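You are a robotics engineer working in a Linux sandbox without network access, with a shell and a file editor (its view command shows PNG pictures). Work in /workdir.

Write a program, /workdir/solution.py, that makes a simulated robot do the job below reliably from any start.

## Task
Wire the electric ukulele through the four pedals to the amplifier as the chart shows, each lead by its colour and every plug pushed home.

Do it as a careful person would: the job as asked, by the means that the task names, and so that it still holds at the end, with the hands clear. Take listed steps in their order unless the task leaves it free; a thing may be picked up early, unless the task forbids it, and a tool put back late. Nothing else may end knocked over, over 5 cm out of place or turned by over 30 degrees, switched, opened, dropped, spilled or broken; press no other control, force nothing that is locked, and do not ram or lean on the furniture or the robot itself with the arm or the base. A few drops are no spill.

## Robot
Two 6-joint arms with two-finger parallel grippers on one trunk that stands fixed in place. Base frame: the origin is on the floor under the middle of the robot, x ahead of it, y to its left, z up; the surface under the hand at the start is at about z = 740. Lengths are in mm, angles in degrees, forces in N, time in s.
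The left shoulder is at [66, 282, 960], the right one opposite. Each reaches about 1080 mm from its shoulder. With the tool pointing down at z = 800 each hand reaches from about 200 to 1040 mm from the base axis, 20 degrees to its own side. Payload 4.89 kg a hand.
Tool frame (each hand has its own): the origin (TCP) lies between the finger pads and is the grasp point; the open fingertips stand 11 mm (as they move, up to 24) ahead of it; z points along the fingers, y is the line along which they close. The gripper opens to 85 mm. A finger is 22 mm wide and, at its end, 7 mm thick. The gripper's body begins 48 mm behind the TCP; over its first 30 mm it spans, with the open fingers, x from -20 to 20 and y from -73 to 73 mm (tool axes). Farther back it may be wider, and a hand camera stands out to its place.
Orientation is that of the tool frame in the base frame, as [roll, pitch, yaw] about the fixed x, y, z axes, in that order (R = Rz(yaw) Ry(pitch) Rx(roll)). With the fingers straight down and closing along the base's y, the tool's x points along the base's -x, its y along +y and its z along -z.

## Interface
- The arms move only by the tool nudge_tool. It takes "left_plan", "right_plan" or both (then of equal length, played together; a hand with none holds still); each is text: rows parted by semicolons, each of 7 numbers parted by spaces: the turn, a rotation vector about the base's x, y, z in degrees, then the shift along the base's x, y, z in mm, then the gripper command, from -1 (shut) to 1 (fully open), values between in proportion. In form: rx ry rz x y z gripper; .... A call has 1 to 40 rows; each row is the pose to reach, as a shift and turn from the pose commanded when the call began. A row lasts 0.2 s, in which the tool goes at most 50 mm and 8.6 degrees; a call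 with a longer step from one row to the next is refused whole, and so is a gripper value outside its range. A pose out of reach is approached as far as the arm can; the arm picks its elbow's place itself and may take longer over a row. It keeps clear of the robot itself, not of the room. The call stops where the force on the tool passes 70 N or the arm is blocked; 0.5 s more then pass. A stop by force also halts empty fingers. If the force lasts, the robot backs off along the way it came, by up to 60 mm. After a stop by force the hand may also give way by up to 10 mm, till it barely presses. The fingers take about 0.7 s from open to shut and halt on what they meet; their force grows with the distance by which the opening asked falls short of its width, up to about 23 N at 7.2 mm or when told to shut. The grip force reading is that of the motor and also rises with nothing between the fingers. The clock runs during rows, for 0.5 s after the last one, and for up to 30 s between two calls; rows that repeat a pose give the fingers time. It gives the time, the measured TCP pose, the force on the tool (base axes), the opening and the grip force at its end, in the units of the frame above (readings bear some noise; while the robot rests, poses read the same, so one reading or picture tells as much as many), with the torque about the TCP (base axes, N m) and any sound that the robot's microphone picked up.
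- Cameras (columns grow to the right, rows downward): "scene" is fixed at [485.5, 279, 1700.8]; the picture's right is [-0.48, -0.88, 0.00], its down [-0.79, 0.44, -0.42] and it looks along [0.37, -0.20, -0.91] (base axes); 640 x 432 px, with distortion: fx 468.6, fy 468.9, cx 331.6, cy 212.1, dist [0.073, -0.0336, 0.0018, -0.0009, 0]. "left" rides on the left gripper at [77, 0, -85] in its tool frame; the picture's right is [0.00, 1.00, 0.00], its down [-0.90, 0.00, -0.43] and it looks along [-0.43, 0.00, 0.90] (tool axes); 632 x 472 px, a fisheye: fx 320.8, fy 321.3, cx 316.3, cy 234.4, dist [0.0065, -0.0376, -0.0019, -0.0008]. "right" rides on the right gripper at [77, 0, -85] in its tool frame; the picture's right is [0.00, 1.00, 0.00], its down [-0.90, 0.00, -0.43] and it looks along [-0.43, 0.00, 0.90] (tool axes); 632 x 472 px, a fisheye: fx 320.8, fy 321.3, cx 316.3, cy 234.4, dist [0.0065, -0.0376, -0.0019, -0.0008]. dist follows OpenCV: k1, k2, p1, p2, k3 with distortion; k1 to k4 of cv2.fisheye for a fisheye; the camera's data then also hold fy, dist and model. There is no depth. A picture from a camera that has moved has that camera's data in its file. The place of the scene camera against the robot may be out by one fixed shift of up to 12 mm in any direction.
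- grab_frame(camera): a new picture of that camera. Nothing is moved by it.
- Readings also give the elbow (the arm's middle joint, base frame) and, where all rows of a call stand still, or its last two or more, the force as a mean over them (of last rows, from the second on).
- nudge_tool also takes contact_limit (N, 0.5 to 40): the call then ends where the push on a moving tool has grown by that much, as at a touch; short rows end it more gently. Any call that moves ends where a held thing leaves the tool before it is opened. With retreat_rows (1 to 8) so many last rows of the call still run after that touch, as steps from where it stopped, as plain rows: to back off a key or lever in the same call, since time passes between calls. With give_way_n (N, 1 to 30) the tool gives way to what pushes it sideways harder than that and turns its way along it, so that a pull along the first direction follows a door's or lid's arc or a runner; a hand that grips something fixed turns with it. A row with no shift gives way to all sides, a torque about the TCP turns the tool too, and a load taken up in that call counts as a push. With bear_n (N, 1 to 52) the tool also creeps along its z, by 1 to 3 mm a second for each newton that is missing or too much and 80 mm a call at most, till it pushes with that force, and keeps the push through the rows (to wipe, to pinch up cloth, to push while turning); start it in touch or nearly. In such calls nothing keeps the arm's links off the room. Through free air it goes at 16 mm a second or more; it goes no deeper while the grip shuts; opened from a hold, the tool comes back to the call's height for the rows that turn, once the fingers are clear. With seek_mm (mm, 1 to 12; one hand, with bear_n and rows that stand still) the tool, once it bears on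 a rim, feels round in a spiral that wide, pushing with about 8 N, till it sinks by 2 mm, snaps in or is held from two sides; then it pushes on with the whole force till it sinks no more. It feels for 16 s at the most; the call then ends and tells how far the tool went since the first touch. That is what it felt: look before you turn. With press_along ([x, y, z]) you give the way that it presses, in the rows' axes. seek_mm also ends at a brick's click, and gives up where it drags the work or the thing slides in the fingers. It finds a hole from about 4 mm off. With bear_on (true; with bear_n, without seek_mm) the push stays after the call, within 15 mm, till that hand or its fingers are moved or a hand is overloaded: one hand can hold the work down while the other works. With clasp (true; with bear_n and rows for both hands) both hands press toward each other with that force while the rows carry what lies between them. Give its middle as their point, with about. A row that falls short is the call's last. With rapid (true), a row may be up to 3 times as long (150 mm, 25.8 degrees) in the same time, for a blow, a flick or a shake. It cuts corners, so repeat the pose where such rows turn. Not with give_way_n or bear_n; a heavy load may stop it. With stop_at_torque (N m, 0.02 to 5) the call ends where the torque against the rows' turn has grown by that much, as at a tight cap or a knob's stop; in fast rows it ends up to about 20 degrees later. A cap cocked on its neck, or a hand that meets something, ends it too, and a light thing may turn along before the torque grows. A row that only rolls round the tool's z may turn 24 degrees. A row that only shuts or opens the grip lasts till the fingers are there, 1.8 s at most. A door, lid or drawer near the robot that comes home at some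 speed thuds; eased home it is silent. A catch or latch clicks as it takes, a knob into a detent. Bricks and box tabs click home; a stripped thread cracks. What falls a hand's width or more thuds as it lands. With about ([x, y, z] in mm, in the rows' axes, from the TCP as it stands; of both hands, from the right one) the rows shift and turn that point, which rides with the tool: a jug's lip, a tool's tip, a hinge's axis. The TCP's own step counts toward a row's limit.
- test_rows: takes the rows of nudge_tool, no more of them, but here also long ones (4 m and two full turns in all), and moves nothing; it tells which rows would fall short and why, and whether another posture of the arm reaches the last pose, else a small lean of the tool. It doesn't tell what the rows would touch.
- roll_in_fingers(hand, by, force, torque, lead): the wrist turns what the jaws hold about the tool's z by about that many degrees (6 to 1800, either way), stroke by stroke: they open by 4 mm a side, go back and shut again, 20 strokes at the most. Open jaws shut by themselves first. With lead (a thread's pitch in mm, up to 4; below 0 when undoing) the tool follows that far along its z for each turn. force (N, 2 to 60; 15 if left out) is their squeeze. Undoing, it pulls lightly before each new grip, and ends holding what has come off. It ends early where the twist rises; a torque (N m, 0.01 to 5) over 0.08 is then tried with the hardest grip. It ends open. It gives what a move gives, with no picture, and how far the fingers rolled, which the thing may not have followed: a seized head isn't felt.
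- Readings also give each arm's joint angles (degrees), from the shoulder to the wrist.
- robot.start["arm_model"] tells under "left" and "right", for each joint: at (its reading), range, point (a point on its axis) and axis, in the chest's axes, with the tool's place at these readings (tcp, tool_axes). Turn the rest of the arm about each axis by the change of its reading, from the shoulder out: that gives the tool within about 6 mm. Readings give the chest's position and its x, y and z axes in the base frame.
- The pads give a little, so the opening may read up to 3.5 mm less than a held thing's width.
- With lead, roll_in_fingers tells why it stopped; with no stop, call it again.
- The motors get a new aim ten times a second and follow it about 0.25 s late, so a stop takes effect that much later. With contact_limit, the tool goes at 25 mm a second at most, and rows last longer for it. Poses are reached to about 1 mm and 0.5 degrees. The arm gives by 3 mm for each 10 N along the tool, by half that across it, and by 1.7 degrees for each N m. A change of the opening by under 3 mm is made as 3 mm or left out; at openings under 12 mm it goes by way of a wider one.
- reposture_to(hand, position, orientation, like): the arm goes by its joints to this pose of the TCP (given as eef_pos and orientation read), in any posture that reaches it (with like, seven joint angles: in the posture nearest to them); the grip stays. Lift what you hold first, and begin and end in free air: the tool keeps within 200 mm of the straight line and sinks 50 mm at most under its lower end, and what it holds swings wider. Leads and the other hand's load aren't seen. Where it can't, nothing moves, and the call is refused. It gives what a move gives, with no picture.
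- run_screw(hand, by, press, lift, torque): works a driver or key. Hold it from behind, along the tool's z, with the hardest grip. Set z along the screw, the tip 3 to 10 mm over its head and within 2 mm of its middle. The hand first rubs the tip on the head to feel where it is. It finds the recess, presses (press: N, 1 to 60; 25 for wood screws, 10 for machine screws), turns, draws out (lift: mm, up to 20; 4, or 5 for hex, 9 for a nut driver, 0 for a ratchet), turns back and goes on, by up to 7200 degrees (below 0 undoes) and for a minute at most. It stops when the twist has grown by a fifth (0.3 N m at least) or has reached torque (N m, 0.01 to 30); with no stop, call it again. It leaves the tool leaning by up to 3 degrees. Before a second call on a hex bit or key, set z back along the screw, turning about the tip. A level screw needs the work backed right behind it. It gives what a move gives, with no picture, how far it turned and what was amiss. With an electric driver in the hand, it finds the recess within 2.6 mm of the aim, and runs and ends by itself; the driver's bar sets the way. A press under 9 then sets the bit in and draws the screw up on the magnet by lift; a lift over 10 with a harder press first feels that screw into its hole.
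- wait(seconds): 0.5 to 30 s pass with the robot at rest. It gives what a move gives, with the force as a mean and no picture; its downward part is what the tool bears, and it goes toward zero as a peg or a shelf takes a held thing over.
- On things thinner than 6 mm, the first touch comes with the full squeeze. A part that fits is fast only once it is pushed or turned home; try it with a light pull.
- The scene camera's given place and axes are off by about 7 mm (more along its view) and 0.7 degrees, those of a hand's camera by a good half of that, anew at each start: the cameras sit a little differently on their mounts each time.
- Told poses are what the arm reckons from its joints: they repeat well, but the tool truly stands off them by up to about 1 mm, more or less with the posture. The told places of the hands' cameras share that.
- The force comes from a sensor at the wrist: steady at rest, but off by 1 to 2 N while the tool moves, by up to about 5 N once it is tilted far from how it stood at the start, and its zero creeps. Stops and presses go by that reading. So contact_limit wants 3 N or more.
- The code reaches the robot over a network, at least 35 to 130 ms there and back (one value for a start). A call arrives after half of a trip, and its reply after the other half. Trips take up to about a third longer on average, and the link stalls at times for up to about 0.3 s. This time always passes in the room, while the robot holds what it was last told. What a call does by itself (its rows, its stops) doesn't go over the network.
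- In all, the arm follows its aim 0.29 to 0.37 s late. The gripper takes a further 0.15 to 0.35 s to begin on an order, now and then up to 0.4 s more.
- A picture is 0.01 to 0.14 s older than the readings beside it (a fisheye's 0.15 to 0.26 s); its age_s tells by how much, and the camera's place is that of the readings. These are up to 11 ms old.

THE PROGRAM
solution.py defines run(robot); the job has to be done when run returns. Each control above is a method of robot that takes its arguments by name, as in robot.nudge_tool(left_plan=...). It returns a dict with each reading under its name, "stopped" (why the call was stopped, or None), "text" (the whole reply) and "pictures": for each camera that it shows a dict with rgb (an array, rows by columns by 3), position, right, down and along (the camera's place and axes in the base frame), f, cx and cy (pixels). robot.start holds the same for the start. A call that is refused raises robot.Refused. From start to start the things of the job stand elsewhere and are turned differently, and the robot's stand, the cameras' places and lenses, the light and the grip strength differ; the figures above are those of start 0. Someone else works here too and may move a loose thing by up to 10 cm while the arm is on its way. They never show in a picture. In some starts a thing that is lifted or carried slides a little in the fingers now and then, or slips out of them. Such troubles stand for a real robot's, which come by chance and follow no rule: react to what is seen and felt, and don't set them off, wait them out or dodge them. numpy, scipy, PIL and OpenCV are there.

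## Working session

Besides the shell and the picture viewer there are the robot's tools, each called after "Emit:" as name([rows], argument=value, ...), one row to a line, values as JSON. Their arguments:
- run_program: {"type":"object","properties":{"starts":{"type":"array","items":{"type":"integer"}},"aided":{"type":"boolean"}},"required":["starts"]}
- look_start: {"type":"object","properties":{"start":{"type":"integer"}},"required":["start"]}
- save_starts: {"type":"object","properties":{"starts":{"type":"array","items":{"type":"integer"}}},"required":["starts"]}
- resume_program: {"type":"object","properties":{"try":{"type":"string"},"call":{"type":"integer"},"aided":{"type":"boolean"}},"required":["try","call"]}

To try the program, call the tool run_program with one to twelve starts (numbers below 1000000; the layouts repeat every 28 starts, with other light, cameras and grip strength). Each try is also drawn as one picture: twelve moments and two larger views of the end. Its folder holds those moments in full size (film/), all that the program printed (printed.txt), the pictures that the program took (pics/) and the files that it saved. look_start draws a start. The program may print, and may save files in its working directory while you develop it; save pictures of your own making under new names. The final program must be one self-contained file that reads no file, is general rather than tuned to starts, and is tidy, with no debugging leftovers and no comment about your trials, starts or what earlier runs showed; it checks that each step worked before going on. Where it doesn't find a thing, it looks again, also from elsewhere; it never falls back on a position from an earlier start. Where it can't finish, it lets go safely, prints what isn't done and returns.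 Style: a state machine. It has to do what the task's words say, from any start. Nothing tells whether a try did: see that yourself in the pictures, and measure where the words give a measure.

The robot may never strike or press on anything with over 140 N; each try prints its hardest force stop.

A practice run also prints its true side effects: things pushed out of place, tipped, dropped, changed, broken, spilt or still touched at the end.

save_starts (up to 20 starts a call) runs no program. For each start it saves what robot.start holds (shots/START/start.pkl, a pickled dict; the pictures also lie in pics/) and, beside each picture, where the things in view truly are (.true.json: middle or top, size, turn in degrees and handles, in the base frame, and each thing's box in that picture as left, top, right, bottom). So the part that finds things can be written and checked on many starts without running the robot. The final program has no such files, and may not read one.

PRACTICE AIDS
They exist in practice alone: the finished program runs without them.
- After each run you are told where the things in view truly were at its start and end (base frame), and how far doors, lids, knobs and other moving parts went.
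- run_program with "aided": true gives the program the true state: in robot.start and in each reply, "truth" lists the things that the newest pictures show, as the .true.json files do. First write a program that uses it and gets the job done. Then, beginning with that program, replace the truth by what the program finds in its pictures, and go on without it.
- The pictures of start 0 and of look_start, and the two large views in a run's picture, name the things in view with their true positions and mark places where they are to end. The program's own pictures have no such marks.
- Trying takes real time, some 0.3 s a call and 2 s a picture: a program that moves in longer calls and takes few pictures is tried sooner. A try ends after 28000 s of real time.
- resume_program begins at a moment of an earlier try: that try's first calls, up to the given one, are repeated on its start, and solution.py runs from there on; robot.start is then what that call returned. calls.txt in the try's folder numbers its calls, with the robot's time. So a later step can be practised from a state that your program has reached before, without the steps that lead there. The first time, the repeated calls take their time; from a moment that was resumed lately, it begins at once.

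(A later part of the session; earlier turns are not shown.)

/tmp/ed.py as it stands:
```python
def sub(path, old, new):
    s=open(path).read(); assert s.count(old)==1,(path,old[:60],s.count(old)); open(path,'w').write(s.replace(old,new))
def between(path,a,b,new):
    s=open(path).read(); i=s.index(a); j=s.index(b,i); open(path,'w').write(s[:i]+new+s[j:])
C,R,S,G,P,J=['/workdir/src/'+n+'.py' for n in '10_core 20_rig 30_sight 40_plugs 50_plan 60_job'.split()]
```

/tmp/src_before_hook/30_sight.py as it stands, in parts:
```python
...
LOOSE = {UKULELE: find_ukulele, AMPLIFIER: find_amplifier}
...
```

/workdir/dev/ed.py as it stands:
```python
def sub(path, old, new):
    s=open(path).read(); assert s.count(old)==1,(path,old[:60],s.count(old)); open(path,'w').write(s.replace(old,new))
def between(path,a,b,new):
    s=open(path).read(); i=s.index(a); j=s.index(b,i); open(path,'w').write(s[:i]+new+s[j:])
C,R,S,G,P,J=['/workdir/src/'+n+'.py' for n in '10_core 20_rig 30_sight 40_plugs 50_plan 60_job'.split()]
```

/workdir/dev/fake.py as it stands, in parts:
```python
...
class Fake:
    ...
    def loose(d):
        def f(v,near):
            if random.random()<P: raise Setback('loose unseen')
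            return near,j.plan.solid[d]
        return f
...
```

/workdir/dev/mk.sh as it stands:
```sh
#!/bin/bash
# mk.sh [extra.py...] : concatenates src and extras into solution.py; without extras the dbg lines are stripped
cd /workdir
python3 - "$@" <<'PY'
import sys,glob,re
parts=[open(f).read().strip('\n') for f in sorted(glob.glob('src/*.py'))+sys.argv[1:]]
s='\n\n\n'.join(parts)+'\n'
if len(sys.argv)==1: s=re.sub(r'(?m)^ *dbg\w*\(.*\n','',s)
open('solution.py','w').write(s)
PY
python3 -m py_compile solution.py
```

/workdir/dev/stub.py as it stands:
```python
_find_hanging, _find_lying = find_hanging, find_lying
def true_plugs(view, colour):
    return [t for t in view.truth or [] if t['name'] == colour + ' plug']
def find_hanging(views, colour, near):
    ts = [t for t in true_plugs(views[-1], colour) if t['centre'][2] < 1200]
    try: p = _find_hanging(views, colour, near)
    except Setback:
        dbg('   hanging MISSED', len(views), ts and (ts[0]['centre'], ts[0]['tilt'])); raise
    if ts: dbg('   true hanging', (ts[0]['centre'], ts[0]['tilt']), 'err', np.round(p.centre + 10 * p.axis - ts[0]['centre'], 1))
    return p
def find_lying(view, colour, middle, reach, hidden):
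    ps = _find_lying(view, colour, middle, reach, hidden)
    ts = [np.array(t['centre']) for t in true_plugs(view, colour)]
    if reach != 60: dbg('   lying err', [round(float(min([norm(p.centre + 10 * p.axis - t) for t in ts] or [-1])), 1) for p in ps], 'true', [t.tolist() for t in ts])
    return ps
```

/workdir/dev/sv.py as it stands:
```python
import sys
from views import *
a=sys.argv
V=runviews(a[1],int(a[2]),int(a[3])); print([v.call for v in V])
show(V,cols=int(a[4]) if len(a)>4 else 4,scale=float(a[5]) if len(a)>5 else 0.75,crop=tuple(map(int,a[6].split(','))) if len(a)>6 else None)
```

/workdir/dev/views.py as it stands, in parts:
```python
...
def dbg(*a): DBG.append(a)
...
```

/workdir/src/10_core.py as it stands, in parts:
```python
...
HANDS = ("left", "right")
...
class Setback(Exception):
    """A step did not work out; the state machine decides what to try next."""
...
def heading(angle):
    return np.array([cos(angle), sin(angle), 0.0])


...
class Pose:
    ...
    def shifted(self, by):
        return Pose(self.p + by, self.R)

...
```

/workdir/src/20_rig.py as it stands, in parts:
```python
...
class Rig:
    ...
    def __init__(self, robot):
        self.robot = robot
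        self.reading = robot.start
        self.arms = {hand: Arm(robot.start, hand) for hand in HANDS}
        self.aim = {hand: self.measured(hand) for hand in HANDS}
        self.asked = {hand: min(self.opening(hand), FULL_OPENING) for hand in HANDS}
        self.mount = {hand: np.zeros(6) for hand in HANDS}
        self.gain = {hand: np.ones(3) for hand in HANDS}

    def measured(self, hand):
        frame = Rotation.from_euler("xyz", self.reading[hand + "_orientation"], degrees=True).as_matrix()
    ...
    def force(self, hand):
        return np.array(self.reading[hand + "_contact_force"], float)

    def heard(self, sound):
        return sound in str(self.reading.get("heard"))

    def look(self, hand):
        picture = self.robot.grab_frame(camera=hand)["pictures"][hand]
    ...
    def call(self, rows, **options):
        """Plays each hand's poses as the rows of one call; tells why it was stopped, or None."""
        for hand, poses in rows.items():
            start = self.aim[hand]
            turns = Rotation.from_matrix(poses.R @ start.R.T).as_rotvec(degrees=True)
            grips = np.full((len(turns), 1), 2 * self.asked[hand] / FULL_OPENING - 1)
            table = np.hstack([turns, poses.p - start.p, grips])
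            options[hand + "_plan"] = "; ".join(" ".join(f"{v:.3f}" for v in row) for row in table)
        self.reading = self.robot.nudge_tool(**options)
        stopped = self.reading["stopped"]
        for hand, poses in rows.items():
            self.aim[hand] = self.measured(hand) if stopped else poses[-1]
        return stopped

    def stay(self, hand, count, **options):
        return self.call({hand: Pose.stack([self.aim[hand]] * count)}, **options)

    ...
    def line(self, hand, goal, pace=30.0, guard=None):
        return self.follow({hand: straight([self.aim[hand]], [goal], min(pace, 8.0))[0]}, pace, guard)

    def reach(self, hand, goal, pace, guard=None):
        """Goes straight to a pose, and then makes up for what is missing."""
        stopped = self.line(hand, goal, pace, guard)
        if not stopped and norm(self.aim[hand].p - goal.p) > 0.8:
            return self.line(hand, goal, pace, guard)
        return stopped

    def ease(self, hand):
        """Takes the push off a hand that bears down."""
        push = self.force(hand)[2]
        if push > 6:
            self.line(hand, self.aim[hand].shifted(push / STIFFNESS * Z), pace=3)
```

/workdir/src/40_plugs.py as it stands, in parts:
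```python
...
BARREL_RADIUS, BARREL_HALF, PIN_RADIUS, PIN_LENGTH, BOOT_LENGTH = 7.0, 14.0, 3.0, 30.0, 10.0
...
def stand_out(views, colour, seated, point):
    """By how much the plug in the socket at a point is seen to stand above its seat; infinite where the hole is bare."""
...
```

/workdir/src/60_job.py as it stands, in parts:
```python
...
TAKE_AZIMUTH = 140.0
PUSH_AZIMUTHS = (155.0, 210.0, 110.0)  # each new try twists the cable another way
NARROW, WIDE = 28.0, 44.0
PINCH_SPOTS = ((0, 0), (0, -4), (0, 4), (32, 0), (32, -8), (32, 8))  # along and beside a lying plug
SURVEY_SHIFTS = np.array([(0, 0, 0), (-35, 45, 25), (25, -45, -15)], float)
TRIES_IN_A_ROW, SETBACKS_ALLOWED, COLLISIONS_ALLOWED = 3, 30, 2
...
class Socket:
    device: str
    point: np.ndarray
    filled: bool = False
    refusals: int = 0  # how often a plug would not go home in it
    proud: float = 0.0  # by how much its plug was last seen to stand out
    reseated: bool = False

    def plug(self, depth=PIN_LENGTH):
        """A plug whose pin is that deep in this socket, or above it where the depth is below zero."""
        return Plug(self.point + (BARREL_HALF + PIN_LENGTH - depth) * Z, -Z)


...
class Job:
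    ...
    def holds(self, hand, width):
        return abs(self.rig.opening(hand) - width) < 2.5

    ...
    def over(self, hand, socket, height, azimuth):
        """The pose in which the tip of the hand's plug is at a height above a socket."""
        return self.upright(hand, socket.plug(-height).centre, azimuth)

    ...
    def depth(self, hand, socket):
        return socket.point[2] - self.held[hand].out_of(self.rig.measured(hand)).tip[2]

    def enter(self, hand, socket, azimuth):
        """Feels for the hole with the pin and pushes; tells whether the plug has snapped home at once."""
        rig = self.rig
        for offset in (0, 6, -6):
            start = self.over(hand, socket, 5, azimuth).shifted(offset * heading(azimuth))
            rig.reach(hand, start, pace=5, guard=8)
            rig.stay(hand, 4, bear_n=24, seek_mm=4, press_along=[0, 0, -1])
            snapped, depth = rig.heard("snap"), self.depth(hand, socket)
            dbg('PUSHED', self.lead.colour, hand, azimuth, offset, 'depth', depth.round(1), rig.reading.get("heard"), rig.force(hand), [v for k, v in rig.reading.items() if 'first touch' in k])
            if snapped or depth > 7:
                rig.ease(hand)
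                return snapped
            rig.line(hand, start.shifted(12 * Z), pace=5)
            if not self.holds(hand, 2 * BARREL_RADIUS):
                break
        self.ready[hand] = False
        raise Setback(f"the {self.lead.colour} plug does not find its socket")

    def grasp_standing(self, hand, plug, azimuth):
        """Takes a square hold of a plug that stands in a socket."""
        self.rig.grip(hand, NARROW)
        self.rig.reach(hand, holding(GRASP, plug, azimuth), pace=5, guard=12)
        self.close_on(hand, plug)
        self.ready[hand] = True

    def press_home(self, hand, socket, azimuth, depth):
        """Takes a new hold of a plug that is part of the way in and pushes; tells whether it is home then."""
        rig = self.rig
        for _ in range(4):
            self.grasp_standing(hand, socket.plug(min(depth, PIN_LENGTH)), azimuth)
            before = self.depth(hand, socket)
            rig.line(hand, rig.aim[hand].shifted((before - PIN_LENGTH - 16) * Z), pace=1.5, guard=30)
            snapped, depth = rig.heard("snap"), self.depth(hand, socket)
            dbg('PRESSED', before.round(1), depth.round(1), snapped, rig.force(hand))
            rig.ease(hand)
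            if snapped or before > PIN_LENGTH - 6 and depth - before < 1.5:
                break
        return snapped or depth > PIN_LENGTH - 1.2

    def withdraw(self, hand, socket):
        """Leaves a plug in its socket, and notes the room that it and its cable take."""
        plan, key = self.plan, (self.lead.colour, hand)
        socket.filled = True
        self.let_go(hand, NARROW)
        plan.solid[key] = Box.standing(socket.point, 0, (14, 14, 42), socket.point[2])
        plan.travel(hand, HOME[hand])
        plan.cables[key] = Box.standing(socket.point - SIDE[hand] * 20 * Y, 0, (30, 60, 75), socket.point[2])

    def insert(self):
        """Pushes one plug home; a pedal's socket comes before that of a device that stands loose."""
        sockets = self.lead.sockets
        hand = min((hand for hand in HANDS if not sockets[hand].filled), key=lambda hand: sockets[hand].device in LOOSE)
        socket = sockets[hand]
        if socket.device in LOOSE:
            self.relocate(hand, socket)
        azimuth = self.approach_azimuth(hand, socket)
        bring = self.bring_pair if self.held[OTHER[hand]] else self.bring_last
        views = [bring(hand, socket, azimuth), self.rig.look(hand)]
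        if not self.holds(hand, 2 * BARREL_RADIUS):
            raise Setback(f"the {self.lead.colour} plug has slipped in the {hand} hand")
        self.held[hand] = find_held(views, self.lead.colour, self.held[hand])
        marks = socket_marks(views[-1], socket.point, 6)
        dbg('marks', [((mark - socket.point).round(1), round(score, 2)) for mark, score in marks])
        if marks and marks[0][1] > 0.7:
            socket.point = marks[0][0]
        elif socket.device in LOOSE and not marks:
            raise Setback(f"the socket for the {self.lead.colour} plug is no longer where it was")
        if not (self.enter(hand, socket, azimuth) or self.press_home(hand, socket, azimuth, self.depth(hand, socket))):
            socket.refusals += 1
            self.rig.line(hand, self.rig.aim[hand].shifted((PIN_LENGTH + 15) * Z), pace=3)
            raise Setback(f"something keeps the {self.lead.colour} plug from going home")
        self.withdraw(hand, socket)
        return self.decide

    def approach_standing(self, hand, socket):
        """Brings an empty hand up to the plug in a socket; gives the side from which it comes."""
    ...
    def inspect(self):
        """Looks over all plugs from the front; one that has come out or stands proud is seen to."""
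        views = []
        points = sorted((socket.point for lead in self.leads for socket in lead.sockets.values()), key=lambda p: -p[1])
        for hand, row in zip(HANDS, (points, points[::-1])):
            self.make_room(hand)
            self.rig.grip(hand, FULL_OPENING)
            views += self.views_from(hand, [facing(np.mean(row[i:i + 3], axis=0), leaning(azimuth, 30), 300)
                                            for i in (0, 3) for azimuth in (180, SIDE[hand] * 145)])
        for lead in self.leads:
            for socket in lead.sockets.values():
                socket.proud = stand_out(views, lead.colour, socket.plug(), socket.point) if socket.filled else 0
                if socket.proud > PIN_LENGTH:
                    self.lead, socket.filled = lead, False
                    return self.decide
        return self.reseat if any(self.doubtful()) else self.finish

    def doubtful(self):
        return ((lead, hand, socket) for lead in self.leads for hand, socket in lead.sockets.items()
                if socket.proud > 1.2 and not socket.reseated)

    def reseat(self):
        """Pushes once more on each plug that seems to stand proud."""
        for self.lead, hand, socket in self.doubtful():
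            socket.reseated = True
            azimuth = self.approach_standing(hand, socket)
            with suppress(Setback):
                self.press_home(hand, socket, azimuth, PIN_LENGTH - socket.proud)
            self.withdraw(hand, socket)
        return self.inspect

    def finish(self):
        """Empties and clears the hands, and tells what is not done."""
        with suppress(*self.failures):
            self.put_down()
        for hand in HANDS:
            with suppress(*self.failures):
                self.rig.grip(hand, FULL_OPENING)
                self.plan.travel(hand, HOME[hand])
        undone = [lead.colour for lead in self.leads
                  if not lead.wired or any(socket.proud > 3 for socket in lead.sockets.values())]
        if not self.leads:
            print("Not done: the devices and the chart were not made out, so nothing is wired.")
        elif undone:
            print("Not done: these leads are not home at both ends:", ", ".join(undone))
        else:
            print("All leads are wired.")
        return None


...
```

View /tmp/a.png

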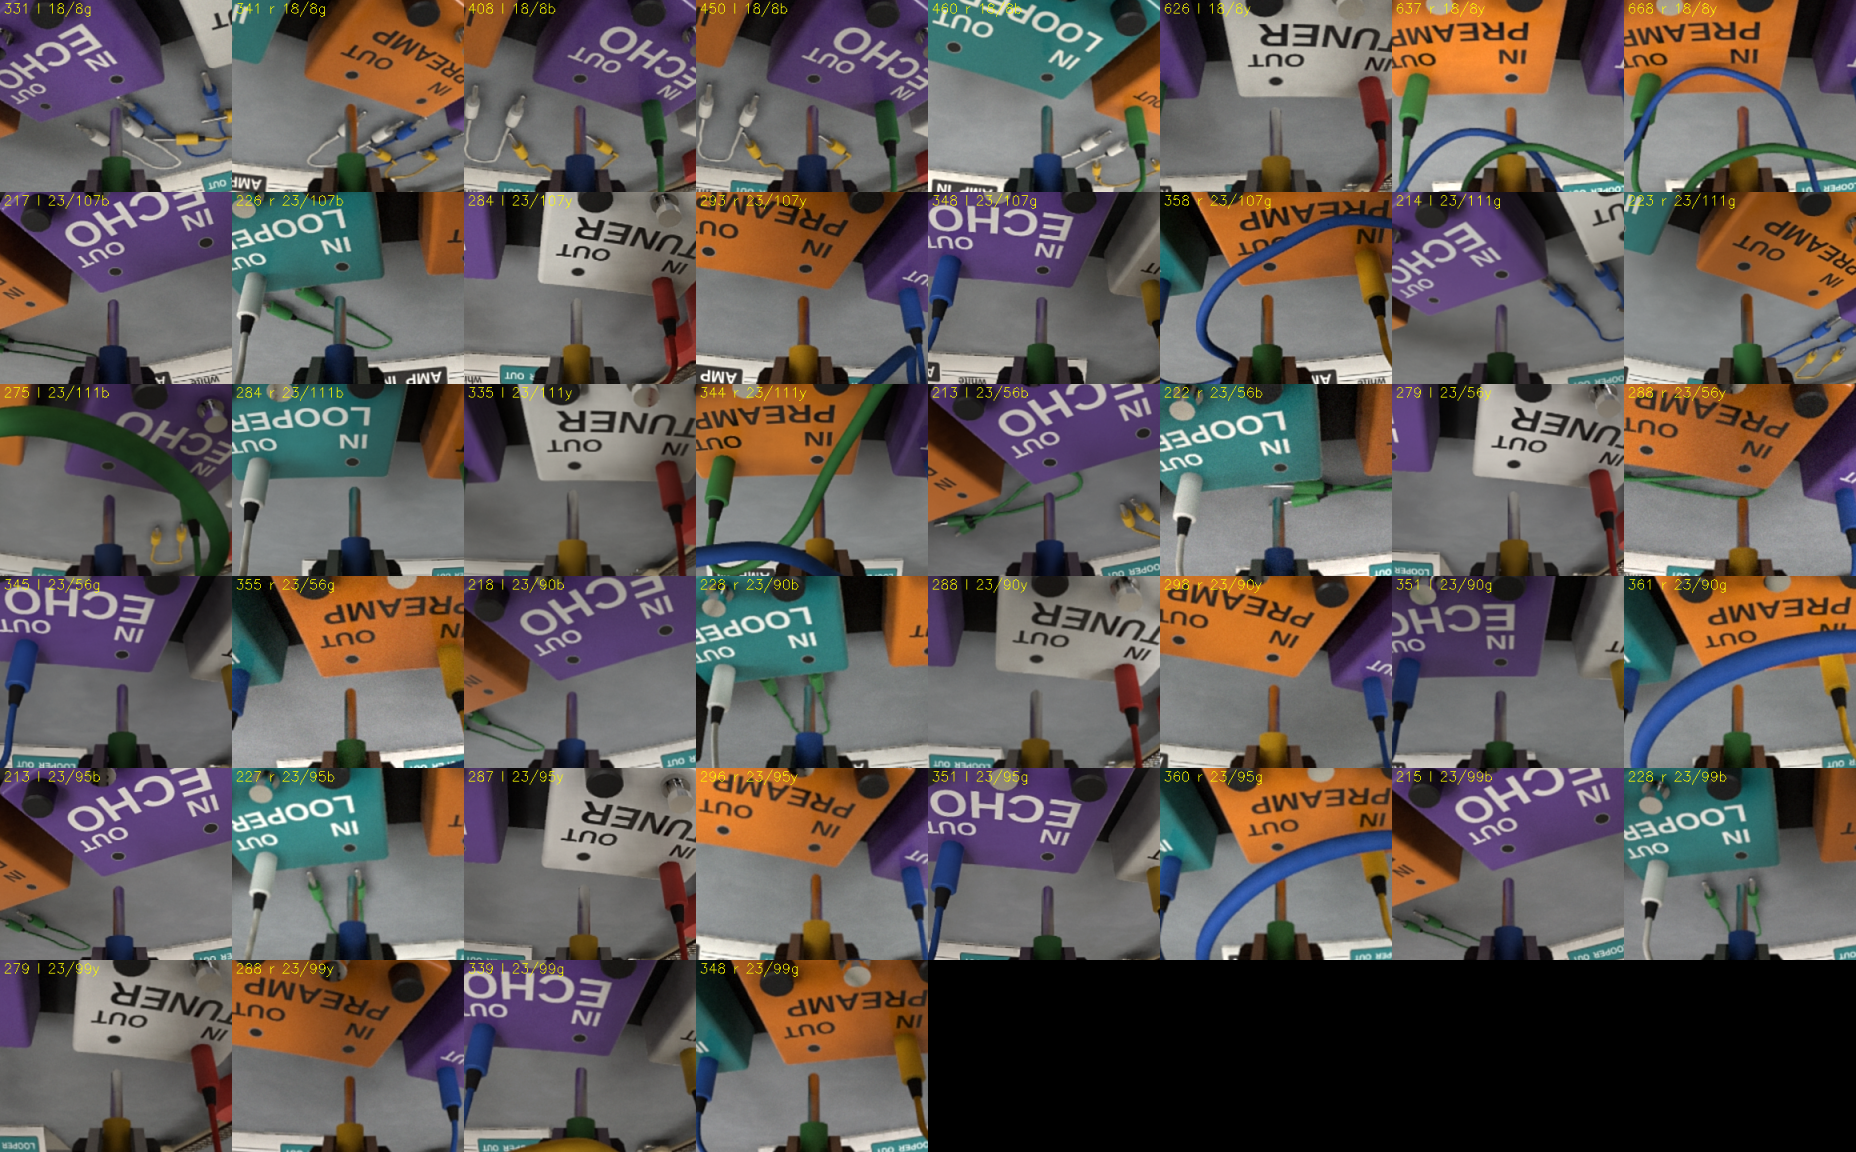

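```bash
cd /workdir; cat > /tmp/e1.py <<'EOF'
from ed import *
sub(J,'''PUSH_AZIMUTHS = (155.0, 210.0, 110.0)  # each new try twists the cable another way''','''PUSH_AZIMUTHS = (155.0, 210.0, 110.0)  # each new try at a socket bends the cables round it another way''')
sub(J,'''    proud: float = 0.0  # by how much its plug was last seen to stand out''','''    short: float = 0.0  # by how much its plug was felt to fall short of its seat
    proud: float = 0.0  # by how much it was last seen or felt to stand out''')
sub(J,'''and pushes; tells whether it is home then."""''','''and pushes; tells by how much it still falls short."""''')
sub(J,'''        return snapped or depth > PIN_LENGTH - 1.2
''','''        return 0.0 if snapped or depth > PIN_LENGTH - SEAT_TOLERANCE else PIN_LENGTH - depth
''')
between(J,'''        if not (self.enter(hand, socket, azimuth) or''','''        self.withdraw(hand, socket)
        return self.decide

    def approach_standing''','''        snapped = self.enter(hand, socket, azimuth)
        socket.short = 0.0 if snapped else self.press_home(hand, socket, azimuth, self.depth(hand, socket))
        if socket.short and socket.device not in LOOSE:  # a loose device would come up with the plug
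            socket.refusals += 1
            self.rig.line(hand, self.rig.aim[hand].shifted((PIN_LENGTH + 15) * Z), pace=3)
            raise Setback(f"something keeps the {self.lead.colour} plug from going home")
''')
sub(J,'''                socket.proud = stand_out(views, lead.colour, socket.plug(), socket.point) if socket.filled else 0
''','''                seen = stand_out(views, lead.colour, socket.plug(), socket.point)
                socket.proud = max(seen, socket.short) if socket.filled else 0.0
''')
sub(J,'''    def doubtful(self):
        return ((lead, hand, socket) for lead in self.leads for hand, socket in lead.sockets.items()
                if socket.proud > 1.2 and not socket.reseated)
''','''    def doubtful(self):
        return [(lead, hand, socket) for lead in self.leads for hand, socket in lead.sockets.items()
                if socket.proud > SEAT_TOLERANCE and not socket.reseated]
''')
sub(J,'return self.reseat if any(self.doubtful()) else self.finish','return self.reseat if self.doubtful() else self.finish')
sub(J,'''        for self.lead, hand, socket in self.doubtful():
            socket.reseated = True
''','''        for lead, hand, socket in self.doubtful():
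            self.lead, socket.reseated = lead, True
''')
sub(J,'''                self.press_home(hand, socket, azimuth, PIN_LENGTH - socket.proud)
''','''                socket.short = min(socket.short, self.press_home(hand, socket, azimuth, PIN_LENGTH - socket.proud))
''')
sub(J,'any(socket.proud > 3 for socket','any(socket.short or socket.proud > 3 for socket')
sub(J,'''NARROW, WIDE = 28.0, 44.0
''','''NARROW, WIDE = 28.0, 44.0
SEAT_TOLERANCE = 1.2
''')
EOF
dev/py /tmp/e1.py
cat > dev/t48.py <<'EOF'
RESUME='/workdir/runs/024_start48/s/0129_insert.pkl'
def PATCH(job):
    job.failures=(Setback,job.rig.robot.Refused)
    for l in job.leads:
        for s in l.sockets.values(): s.refusals=0; s.short=0
N=[]
def AT(job,name):
    if name=='find': return job.inspect if not N and not N.append(1) else False
EOF
dev/mk.sh dev/stub.py dev/t48.py dev/hooks.py
```

```text
(no output)
```

Emit:
resume_program(try="runs/024_start48", call=129, aided=true)

```text
start 48: the program ran to its end; ended at 405 s after 46 calls; force stops 0; side effects: none; picture: runs/026_start48/film.png
truly, at the start (base frame, mm): red lead middle [953.0, -86.0, 743.0]; red plug middle [840.0, -49.0, 747.0], turned -96.0 degrees; red plug middle [835.0, -99.0, 747.0], turned -96.0 degrees; yellow lead middle [998.0, 244.0, 743.0]; yellow plug middle [882.0, 229.0, 747.0], turned -70.0 degrees; yellow plug middle [899.0, 182.0, 747.0], turned -70.0 degrees; green lead middle [949.0, -241.0, 743.0]; green plug middle [848.0, -179.0, 747.0], turned -110.0 degrees; green plug middle [832.0, -226.0, 747.0], turned -110.0 degrees; blue lead middle [925.0, 111.0, 744.0]; blue plug middle [820.0, 164.0, 747.0], turned -105.0 degrees; blue plug middle [808.0, 116.0, 747.0], turned -103.0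 degrees; white lead middle [937.0, 64.0, 744.0]; white plug middle [820.0, 52.0, 747.0], turned -76.0 degrees; white plug middle [836.0, 3.0, 747.0], turned -68.0 degrees; practice amplifier middle [704.0, -371.0, 795.0], turned -84.0 degrees
truly, at the end (base frame, mm): red lead middle [707.0, 298.0, 820.0]; red plug middle [709.0, 340.0, 785.0], turned 142.0 degrees; red plug middle [713.0, 233.0, 796.0], turned 154.0 degrees; yellow lead middle [998.0, 244.0, 743.0]; yellow plug middle [882.0, 229.0, 747.0], turned -70.0 degrees; yellow plug middle [899.0, 182.0, 747.0], turned -70.0 degrees; green lead middle [949.0, -241.0, 743.0]; green plug middle [848.0, -179.0, 747.0], turned -110.0 degrees; green plug middle [832.0, -226.0, 747.0], turned -110.0 degrees; blue lead middle [925.0, 106.0, 744.0]; blue plug middle [815.0, 131.0, 747.0], turned -89.0 degrees; blue plug middle [809.0, 115.0, 747.0], turned -106.0 degrees; white lead middle [937.0, 64.0, 744.0]; white plug middle [820.0, 52.0, 747.0], turned -76.0 degrees; white plug middle [836.0, 3.0, 747.0], turned -68.0 degrees; practice amplifier middle [704.0, -371.0, 795.0], turned -84.0 degrees
[175] Not done: these leads are not home at both ends: yellow, green, blue, white
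[175] END time 404.8 real 89
```

```bash
cd /workdir; cut -c1-220 runs/026_start48/log.txt; dev/py sv.py 026_start48 136 165 4 1.4 180,60,480,330
```

```text
[129] t=0 real=4 insert red
relocated [-29.4 -55.    0. ]
hold [ 0.5  0.1 -0.4] [ 0.5 -0.1 -0.4] 0.53 0.53
marks [(array([-0.1,  0.2,  0. ]), np.float64(0.79))]
PUSHED red left 150 0 depth 26.2 None [ 0.6 -0.1  2.8] [[-0.8, 0.5, -25.1]]
closed left 14.1 [ 4.7 -0.2 16.2] [ 0.641 -0.003  0.767]
   [142]  stopped in row 12 (left hand): the force on the tool changed by as much as was asked; the commanded pose now lies on the row's line, as far along as the tool got
PRESSED 26.1 27.6 False [ 2.4 -2.8  3.1]
closed left 14.1 [ 4.1 -0.6 16.3] [ 0.636 -0.004  0.772]
   [147]  stopped in row 13 (left hand): the force on the tool changed by as much as was asked; the commanded pose now lies on the row's line, as far along as the tool got
PRESSED 27.3 29.1 False [ 0.8 -2.9  3.5]
closed left 14.1 [ 4.2  0.5 16. ] [ 0.643 -0.     0.766]
   [152]  stopped in row 12 (left hand): the force on the tool changed by as much as was asked; the commanded pose now lies on the row's line, as far along as the tool got
PRESSED 28.8 28.9 False [ 1.3 -2.1  3. ]
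[155] t=374 real=66 find white
[155] t=374 real=66 inspect white
stand_out red -0.5 0.7 False
stand_out red -1.5 0.92 False
stand_out yellow 7.5 0.18 True
stand_out yellow 21.5 0.14 True
stand_out green -4.0 0.14 True
stand_out green 8.0 0.16 True
stand_out blue 7.5 0.15 True
stand_out blue 7.0 0.12 True
stand_out white 22.0 0.41 True
stand_out white 29.5 0.36 False
[174] t=400 real=87 finish white
!! [175] Not done: these leads are not home at both ends: yellow, green, blue, white
!! [175] END time 404.8 real 89
[158, 160, 162, 164]
```

View /tmp/a.png

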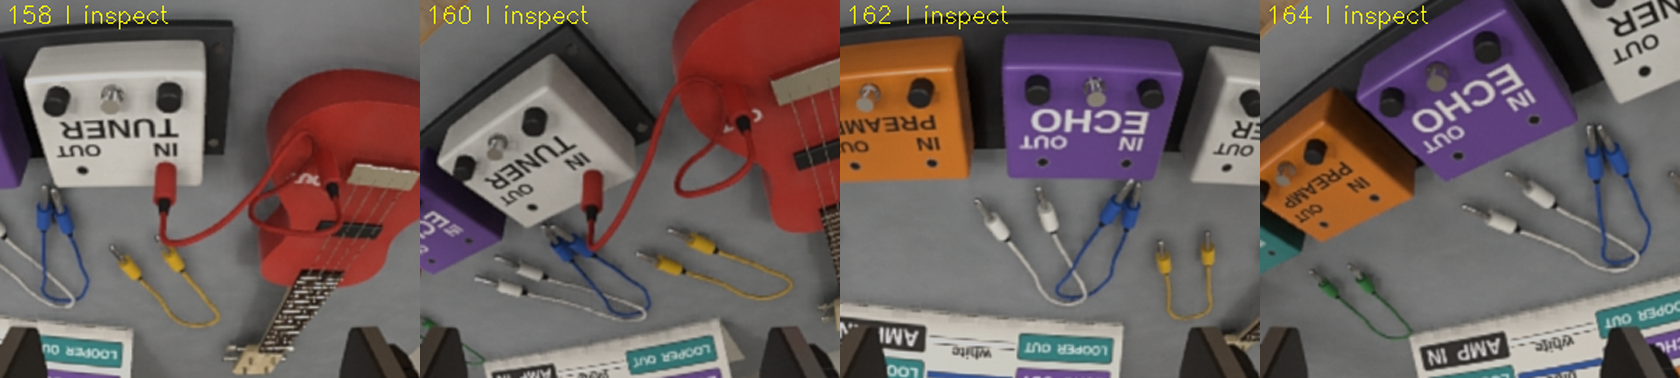

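```bash
cd /workdir; cat > /tmp/e1.py <<'EOF'
from ed import *
sub(J,'''    refusals: int = 0  # how often a plug would not go home in it
    short: float = 0.0  # by how much its plug was felt to fall short of its seat
    proud: float = 0.0  # by how much it was last seen or felt to stand out
''','''    home: bool = False  # whether its plug was heard to snap in
    refusals: int = 0  # how often it would not
    proud: float = 0.0  # by how much its plug was last seen to stand out
''')
sub(J,'''SEAT_TOLERANCE = 1.2
''','')
between(J,'    def enter(self','    def grasp_standing(','''    def enter(self, hand, socket, azimuth):
        """Feels for the hole with the pin and pushes; tells whether the plug has snapped home at once."""
        rig, snaps = self.rig, self.rig.snaps
        for offset in (0, 6, -6):
            start = self.over(hand, socket, 5, azimuth).shifted(offset * heading(azimuth))
            rig.reach(hand, start, pace=5, guard=8)
            rig.stay(hand, 4, bear_n=24, seek_mm=4, press_along=[0, 0, -1])
            dbg('PUSHED', self.lead.colour, hand, azimuth, offset, 'depth', self.depth(hand, socket).round(1), rig.reading.get("heard"), rig.force(hand), [v for k, v in rig.reading.items() if 'first touch' in k])
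            if rig.snaps > snaps or self.depth(hand, socket) > 7:
                rig.ease(hand)
                return rig.snaps > snaps
            rig.line(hand, start.shifted(12 * Z), pace=5)
            if not self.holds(hand, 2 * BARREL_RADIUS):
                break
        self.ready[hand] = False
        raise Setback(f"the {self.lead.colour} plug does not find its socket")

''')
between(J,'    def press_home(self','    def withdraw(self','''    def press_home(self, hand, socket, azimuth, depth):
        """Takes a new hold of a plug that is part of the way in and pushes; tells whether it has snapped home."""
        rig, snaps = self.rig, self.rig.snaps
        for _ in range(4):
            depth = min(depth, PIN_LENGTH)
            self.grasp_standing(hand, socket.plug(depth), azimuth)
            rig.line(hand, rig.aim[hand].shifted((depth - PIN_LENGTH - 16) * Z), pace=1.5, guard=28)
            rig.ease(hand)
            before, depth = depth, self.depth(hand, socket)
            dbg('PRESSED', np.round(before, 1), depth.round(1), rig.snaps > snaps, rig.force(hand))
            if rig.snaps > snaps or before > PIN_LENGTH - 6 and depth - before < 2:
                break
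        return rig.snaps > snaps

''')
between(J,'''        snapped = self.enter(hand, socket, azimuth)''','''            socket.refusals += 1''','''        socket.home = (self.enter(hand, socket, azimuth)
                       or self.press_home(hand, socket, azimuth, self.depth(hand, socket)))
        if not socket.home and socket.device not in LOOSE and socket.refusals < TRIES_IN_A_ROW:
''')
sub(J,'''        """Pushes one plug home; a pedal's socket comes before that of a device that stands loose."""''','''        """Pushes one plug home; a pedal's socket comes before that of a device that stands loose.

        A plug that a cable keeps from its seat is drawn out for a new try, unless a loose device would come with it.
        """''')
sub(J,'''                seen = stand_out(views, lead.colour, socket.plug(), socket.point)
                socket.proud = max(seen, socket.short) if socket.filled else 0.0
''','''                socket.proud = stand_out(views, lead.colour, socket.plug(), socket.point) if socket.filled else 0.0
''')
sub(J,'''                if socket.proud > SEAT_TOLERANCE and not socket.reseated]''','''                if socket.filled and not socket.reseated and (socket.proud > 1.2 or not socket.home)]''')
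sub(J,'socket.short = min(socket.short, self.press_home(hand, socket, azimuth, PIN_LENGTH - socket.proud))','socket.home |= self.press_home(hand, socket, azimuth, PIN_LENGTH - socket.proud)')
sub(J,'any(socket.short or socket.proud > 3 for socket','any(not socket.home or socket.proud > 3 for socket')
sub(J,'"""Pushes once more on each plug that seems to stand proud."""','"""Pushes once more on each plug that has not snapped in or seems to stand proud."""')
sub(R,'''    def heard(self, sound):
        return sound in str(self.reading.get("heard"))

''','')
sub(R,'''        self.gain = {hand: np.ones(3) for hand in HANDS}
''','''        self.gain = {hand: np.ones(3) for hand in HANDS}
        self.snaps = 0  # how many have been heard
''')
sub(R,'''        stopped = self.reading["stopped"]
''','''        self.snaps += "snap" in str(self.reading.get("heard"))
        stopped = self.reading["stopped"]
''')
EOF
dev/py /tmp/e1.py; grep -n "heard" src/*.py | cut -c1-120; grep -v "^INJ" runs/024_start42/log.txt | grep -v "lying err" | grep -B14 -A3 -m1 "does not find" | cut -c1-200; grep "INJECT slide" runs/024_start42/log.txt; cat dev/fake.py
```

```text
src/20_rig.py:76:        self.snaps = 0  # how many have been heard
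src/20_rig.py:101:        self.snaps += "snap" in str(self.reading.get("heard"))
src/60_job.py:18:    home: bool = False  # whether its plug was heard to snap in
src/60_job.py:498:            dbg('PUSHED', self.lead.colour, hand, azimuth, offset, 'depth', self.depth(hand, socket).r
   true hanging ([819.0, 3.0, 967.0], 2) err [-1.5 -0.6 -2.1]
azimuth 140 18
moved [-0.1 -0.1  0.2] [817.8   2.1 975. ] [-0.038  0.033 -0.999]
closed left 14.4 [ 4.  -0.5 15.7] [ 0.642 -0.001  0.766]
[227] t=534 real=625 insert blue
hold [-2.7 -0.3 -2.6] [ 1.6 -0.7 -5.8] 0.57 0.41
marks [(array([ 0.1, -0.2,  0. ]), np.float64(0.96))]
PUSHED blue left 150 0 depth 29.6 snap [2.2 1.9 2. ] [[-1.1, 0.8, -28.9]]
[238] t=566 real=666 insert blue
hold [ 1.7 -0.5  0.7] [ 7.1 -1.2 -3.4] 0.58 0.54
marks [(array([ 0.1, -0.2,  0. ]), np.float64(0.92))]
PUSHED blue right -190 0 depth 0.6 None [-0.1 -0.1  7. ] [[0.0, 0.4, -1.2]]
PUSHED blue right -190 6 depth 1.0 None [-0.1  0.3  6.4] [[0.1, 0.4, 0.0]]
PUSHED blue right -190 -6 depth 6.3 None [-0.3  0.6  1.1] [[3.5, -0.3, -6.0]]
!! [251] insert: the blue plug does not find its socket
[251] t=625 real=766 insert blue
hold [ 0.9 -0.7  0.5] [ 8.7 -0.7 -6. ] 0.54 0.51
marks [(array([-0.1,  0.1,  0. ]), np.float64(0.91))]
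INJECT slide left [-4.5  0.  -1. ] -1
INJECT slide right [ 3.2  0.  -2.9] 1
INJECT slide left [ 2.4 -0.   2.2] -7
INJECT slide right [-2.9  0.   0.4] -7
import views,sys,random,time,collections; from views import *
start=pickle.load(open('../shots/0/start.pkl','rb'))
class Refused(Exception): pass
class Fake:
    Refused=Refused
    def __init__(s,rig,p):
        s.start=start; s.pose=dict(rig.aim); s.open={h:85. for h in HANDS}; s.p=p; s.calls=0; s.job=None; s.far=0
    def read(s,**k):
        s.calls+=1
        d=dict(stopped=None); d.update(k)
        for h in HANDS:
            d[h+'_eef_pos']=s.pose[h].p; d[h+'_orientation']=Rotation.from_matrix(s.pose[h].R).as_euler('xyz',degrees=True); d[h+'_opening']=s.open[h]; d[h+'_contact_force']=[0,0,0]
        return d
    def wait(s,seconds): return s.read()
    def nudge_tool(s,**k):
        j=s.job; extra={}
        for h in HANDS:
            if h+'_plan' in k:
                T=np.array([[float(x) for x in r.split()] for r in k[h+'_plan'].split(';')]); assert len(T)<=40
                Rs=Rotation.from_rotvec(np.vstack([[0,0,0],T[:,:3]]),degrees=True).as_matrix(); P=np.vstack([[0,0,0],T[:,3:6]])
                assert norm(np.diff(P,axis=0)).max()<=50 and turn_between(Rs[1:],Rs[:-1]).max()<=8.6,(norm(np.diff(P,axis=0)).max(),turn_between(Rs[1:],Rs[:-1]).max())
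                way=Pose(s.pose[h].p+P,Rs@s.pose[h].R)
                if j.rig.arms[h].joints(way)[1].min()<-3: STAT['unreach '+ST[0]]+=1; i=j.rig.arms[h].joints(way)[1].argmin(); print('unreach',h,bool(j.held[h]),way.p[0].round(),way.p[i].round(),way.p[-1].round(),j.rig.arms[h].joints(way[i])[0].round(),j.held[h] and j.held[h].centre.round())
                g=j.plan.clearance(h,way,pads=False,cables=False,beside=s.pose[OTHER[h]]).min()
                if -900<g<0 and len([x for x in k if 'plan' in x])==1: STAT['touch '+ST[0]]+=1; print('touch',ST[0],round(g))
                s.pose[h]=way[-1]; a=(T[-1,6]+1)*42.5
                if a>1: s.open[h]=a
                elif s.open[h]>20: s.open[h]=0 if random.random()<s.p else (j.pinch.width if ST[0]=='pick_up' else 14)
                elif random.random()<s.p/5 and norm(P[-1])>20: s.open[h]=random.choice([0,0,5]); extra['stopped']='left the tool'
                if 'seek_mm' in k:
                    r=random.random(); extra['stopped']='seek'
                    s.pose[h]=s.pose[h].shifted(-Z*(5 if r<s.p else 18 if r<2*s.p else 35))
                    if r>=2*s.p: extra['heard']='snap'
                if k.get('contact_limit')==32: s.pose[h]=s.pose[h].shifted(6*Z); extra['heard']='snap' if random.random()>.3 else None
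        ends=[j.held[h].out_of(s.pose[h]).centre if j.held[h] and s.open[h]>2 else j.lead.sockets[h].plug().centre if j.lead.sockets[h].filled else None for h in HANDS]
        if all(e is not None for e in ends) and not j.lead.wired: FAR[ST[0]]=max(FAR[ST[0]],round(norm(ends[0]-ends[1])))
        return s.read(**extra)
    def grab_frame(s,camera):
        pic=dict(start['pictures'][camera]); t=s.pose[camera]; pic['position']=t.out([77,0,-85])
        for n,v in (('right',[0,1,0]),('down',[-.9,0,-.43]),('along',[-.43,0,.9])): pic[n]=t.R@v
        return dict(pictures={camera:pic})
STAT=collections.Counter(); FAR=collections.Counter(); ST=['']
P=float(sys.argv[1]); LY={}
def fl(view,colour,middle,reach,hidden):
    if random.random()<P or reach==60: return []
    if colour not in LY or reach>100 and random.random()<.2:
        a=heading(random.gauss(180,25)); LY[colour]=Plug(np.array([random.uniform(810,950),random.uniform(-250,250),747]),a)
    return [LY[colour]]
def fh(V,c,around):
    if random.random()<P: raise Setback('hang unseen')
    return Plug(around+np.random.normal(size=3)*[15,15,8],unit(-Z+np.random.normal(size=3)*random.choice([.04,.04,.15,.5])*[1,1,0]))
View.table_gain=lambda s,m:1; View.rebalance=lambda s,g:setattr(s,"rgb",np.full((472,632,3),100,np.float32)); views.find_lying=fl; views.find_hanging=fh; views.find_held=lambda v,c,h:h; views.socket_marks=lambda v,m,r:[(m,.9)]*(random.random()>P); views.stand_out=lambda *a: random.choice([5,np.inf]) if random.random()<P/3 else 0; views.stirred=lambda a,b:False
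PlugFit.__init__=lambda s,*a,**k:None; PlugFit.refine=lambda s,p,*a:p
for n in 'find pick_up take dangle insert unplug put_off inspect reseat finish'.split():
    def w(f,n):
        def g(self): ST[0]=n; STAT[n]+=1; return f(self)
        g.__name__=n; return g
    setattr(Job,n,w(getattr(Job,n),n))
def pr(*a): STAT[' '.join(map(str,a))[:70].replace('left','*').replace('right','*').replace('red','C').replace('yellow','C').replace('green','C').replace('blue','C').replace('white','C')]+=1
views.print=pr
for seed in range(int(sys.argv[2])):
    random.seed(seed); np.random.seed(seed); LY.clear()
    run=['015_start0','015_start3','015_start10','015_start13','015_start26','015_start43'][seed%6]
    fs=sorted(glob.glob(f'../runs/{run}/s/*choose.pkl')); old=views._U(open(fs[0],'rb')).load()[0]
    r=Fake(old.rig,P); j=Job(r); r.job=j; j.rig.aim=dict(old.rig.aim); j.rig.reading=r.read(); j.plan.solid=old.plan.solid; j.station=old.station
    j.leads=[Lead(l.colour,l.sockets,random.uniform(-250,250)) for l in old.leads]; j.survey=lambda: j.choose
    def loose(d):
        def f(v,near):
            if random.random()<P: raise Setback('loose unseen')
            return near,j.plan.solid[d]
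        return f
    for d in LOOSE: LOOSE[d]=loose(d)
    t=time.time(); j.run(); print(run,r.calls,j.setbacks,round(time.time()-t))
for k,v in sorted(STAT.items()): print(v,k)
print(FAR)
print(collections.Counter(str(a[:2]) for a in views.DBG if a[0] in('azimuth','NORISE','CAUGHT')))
for a in views.DBG:
    if a[0]=='NORISE': print(a)
```

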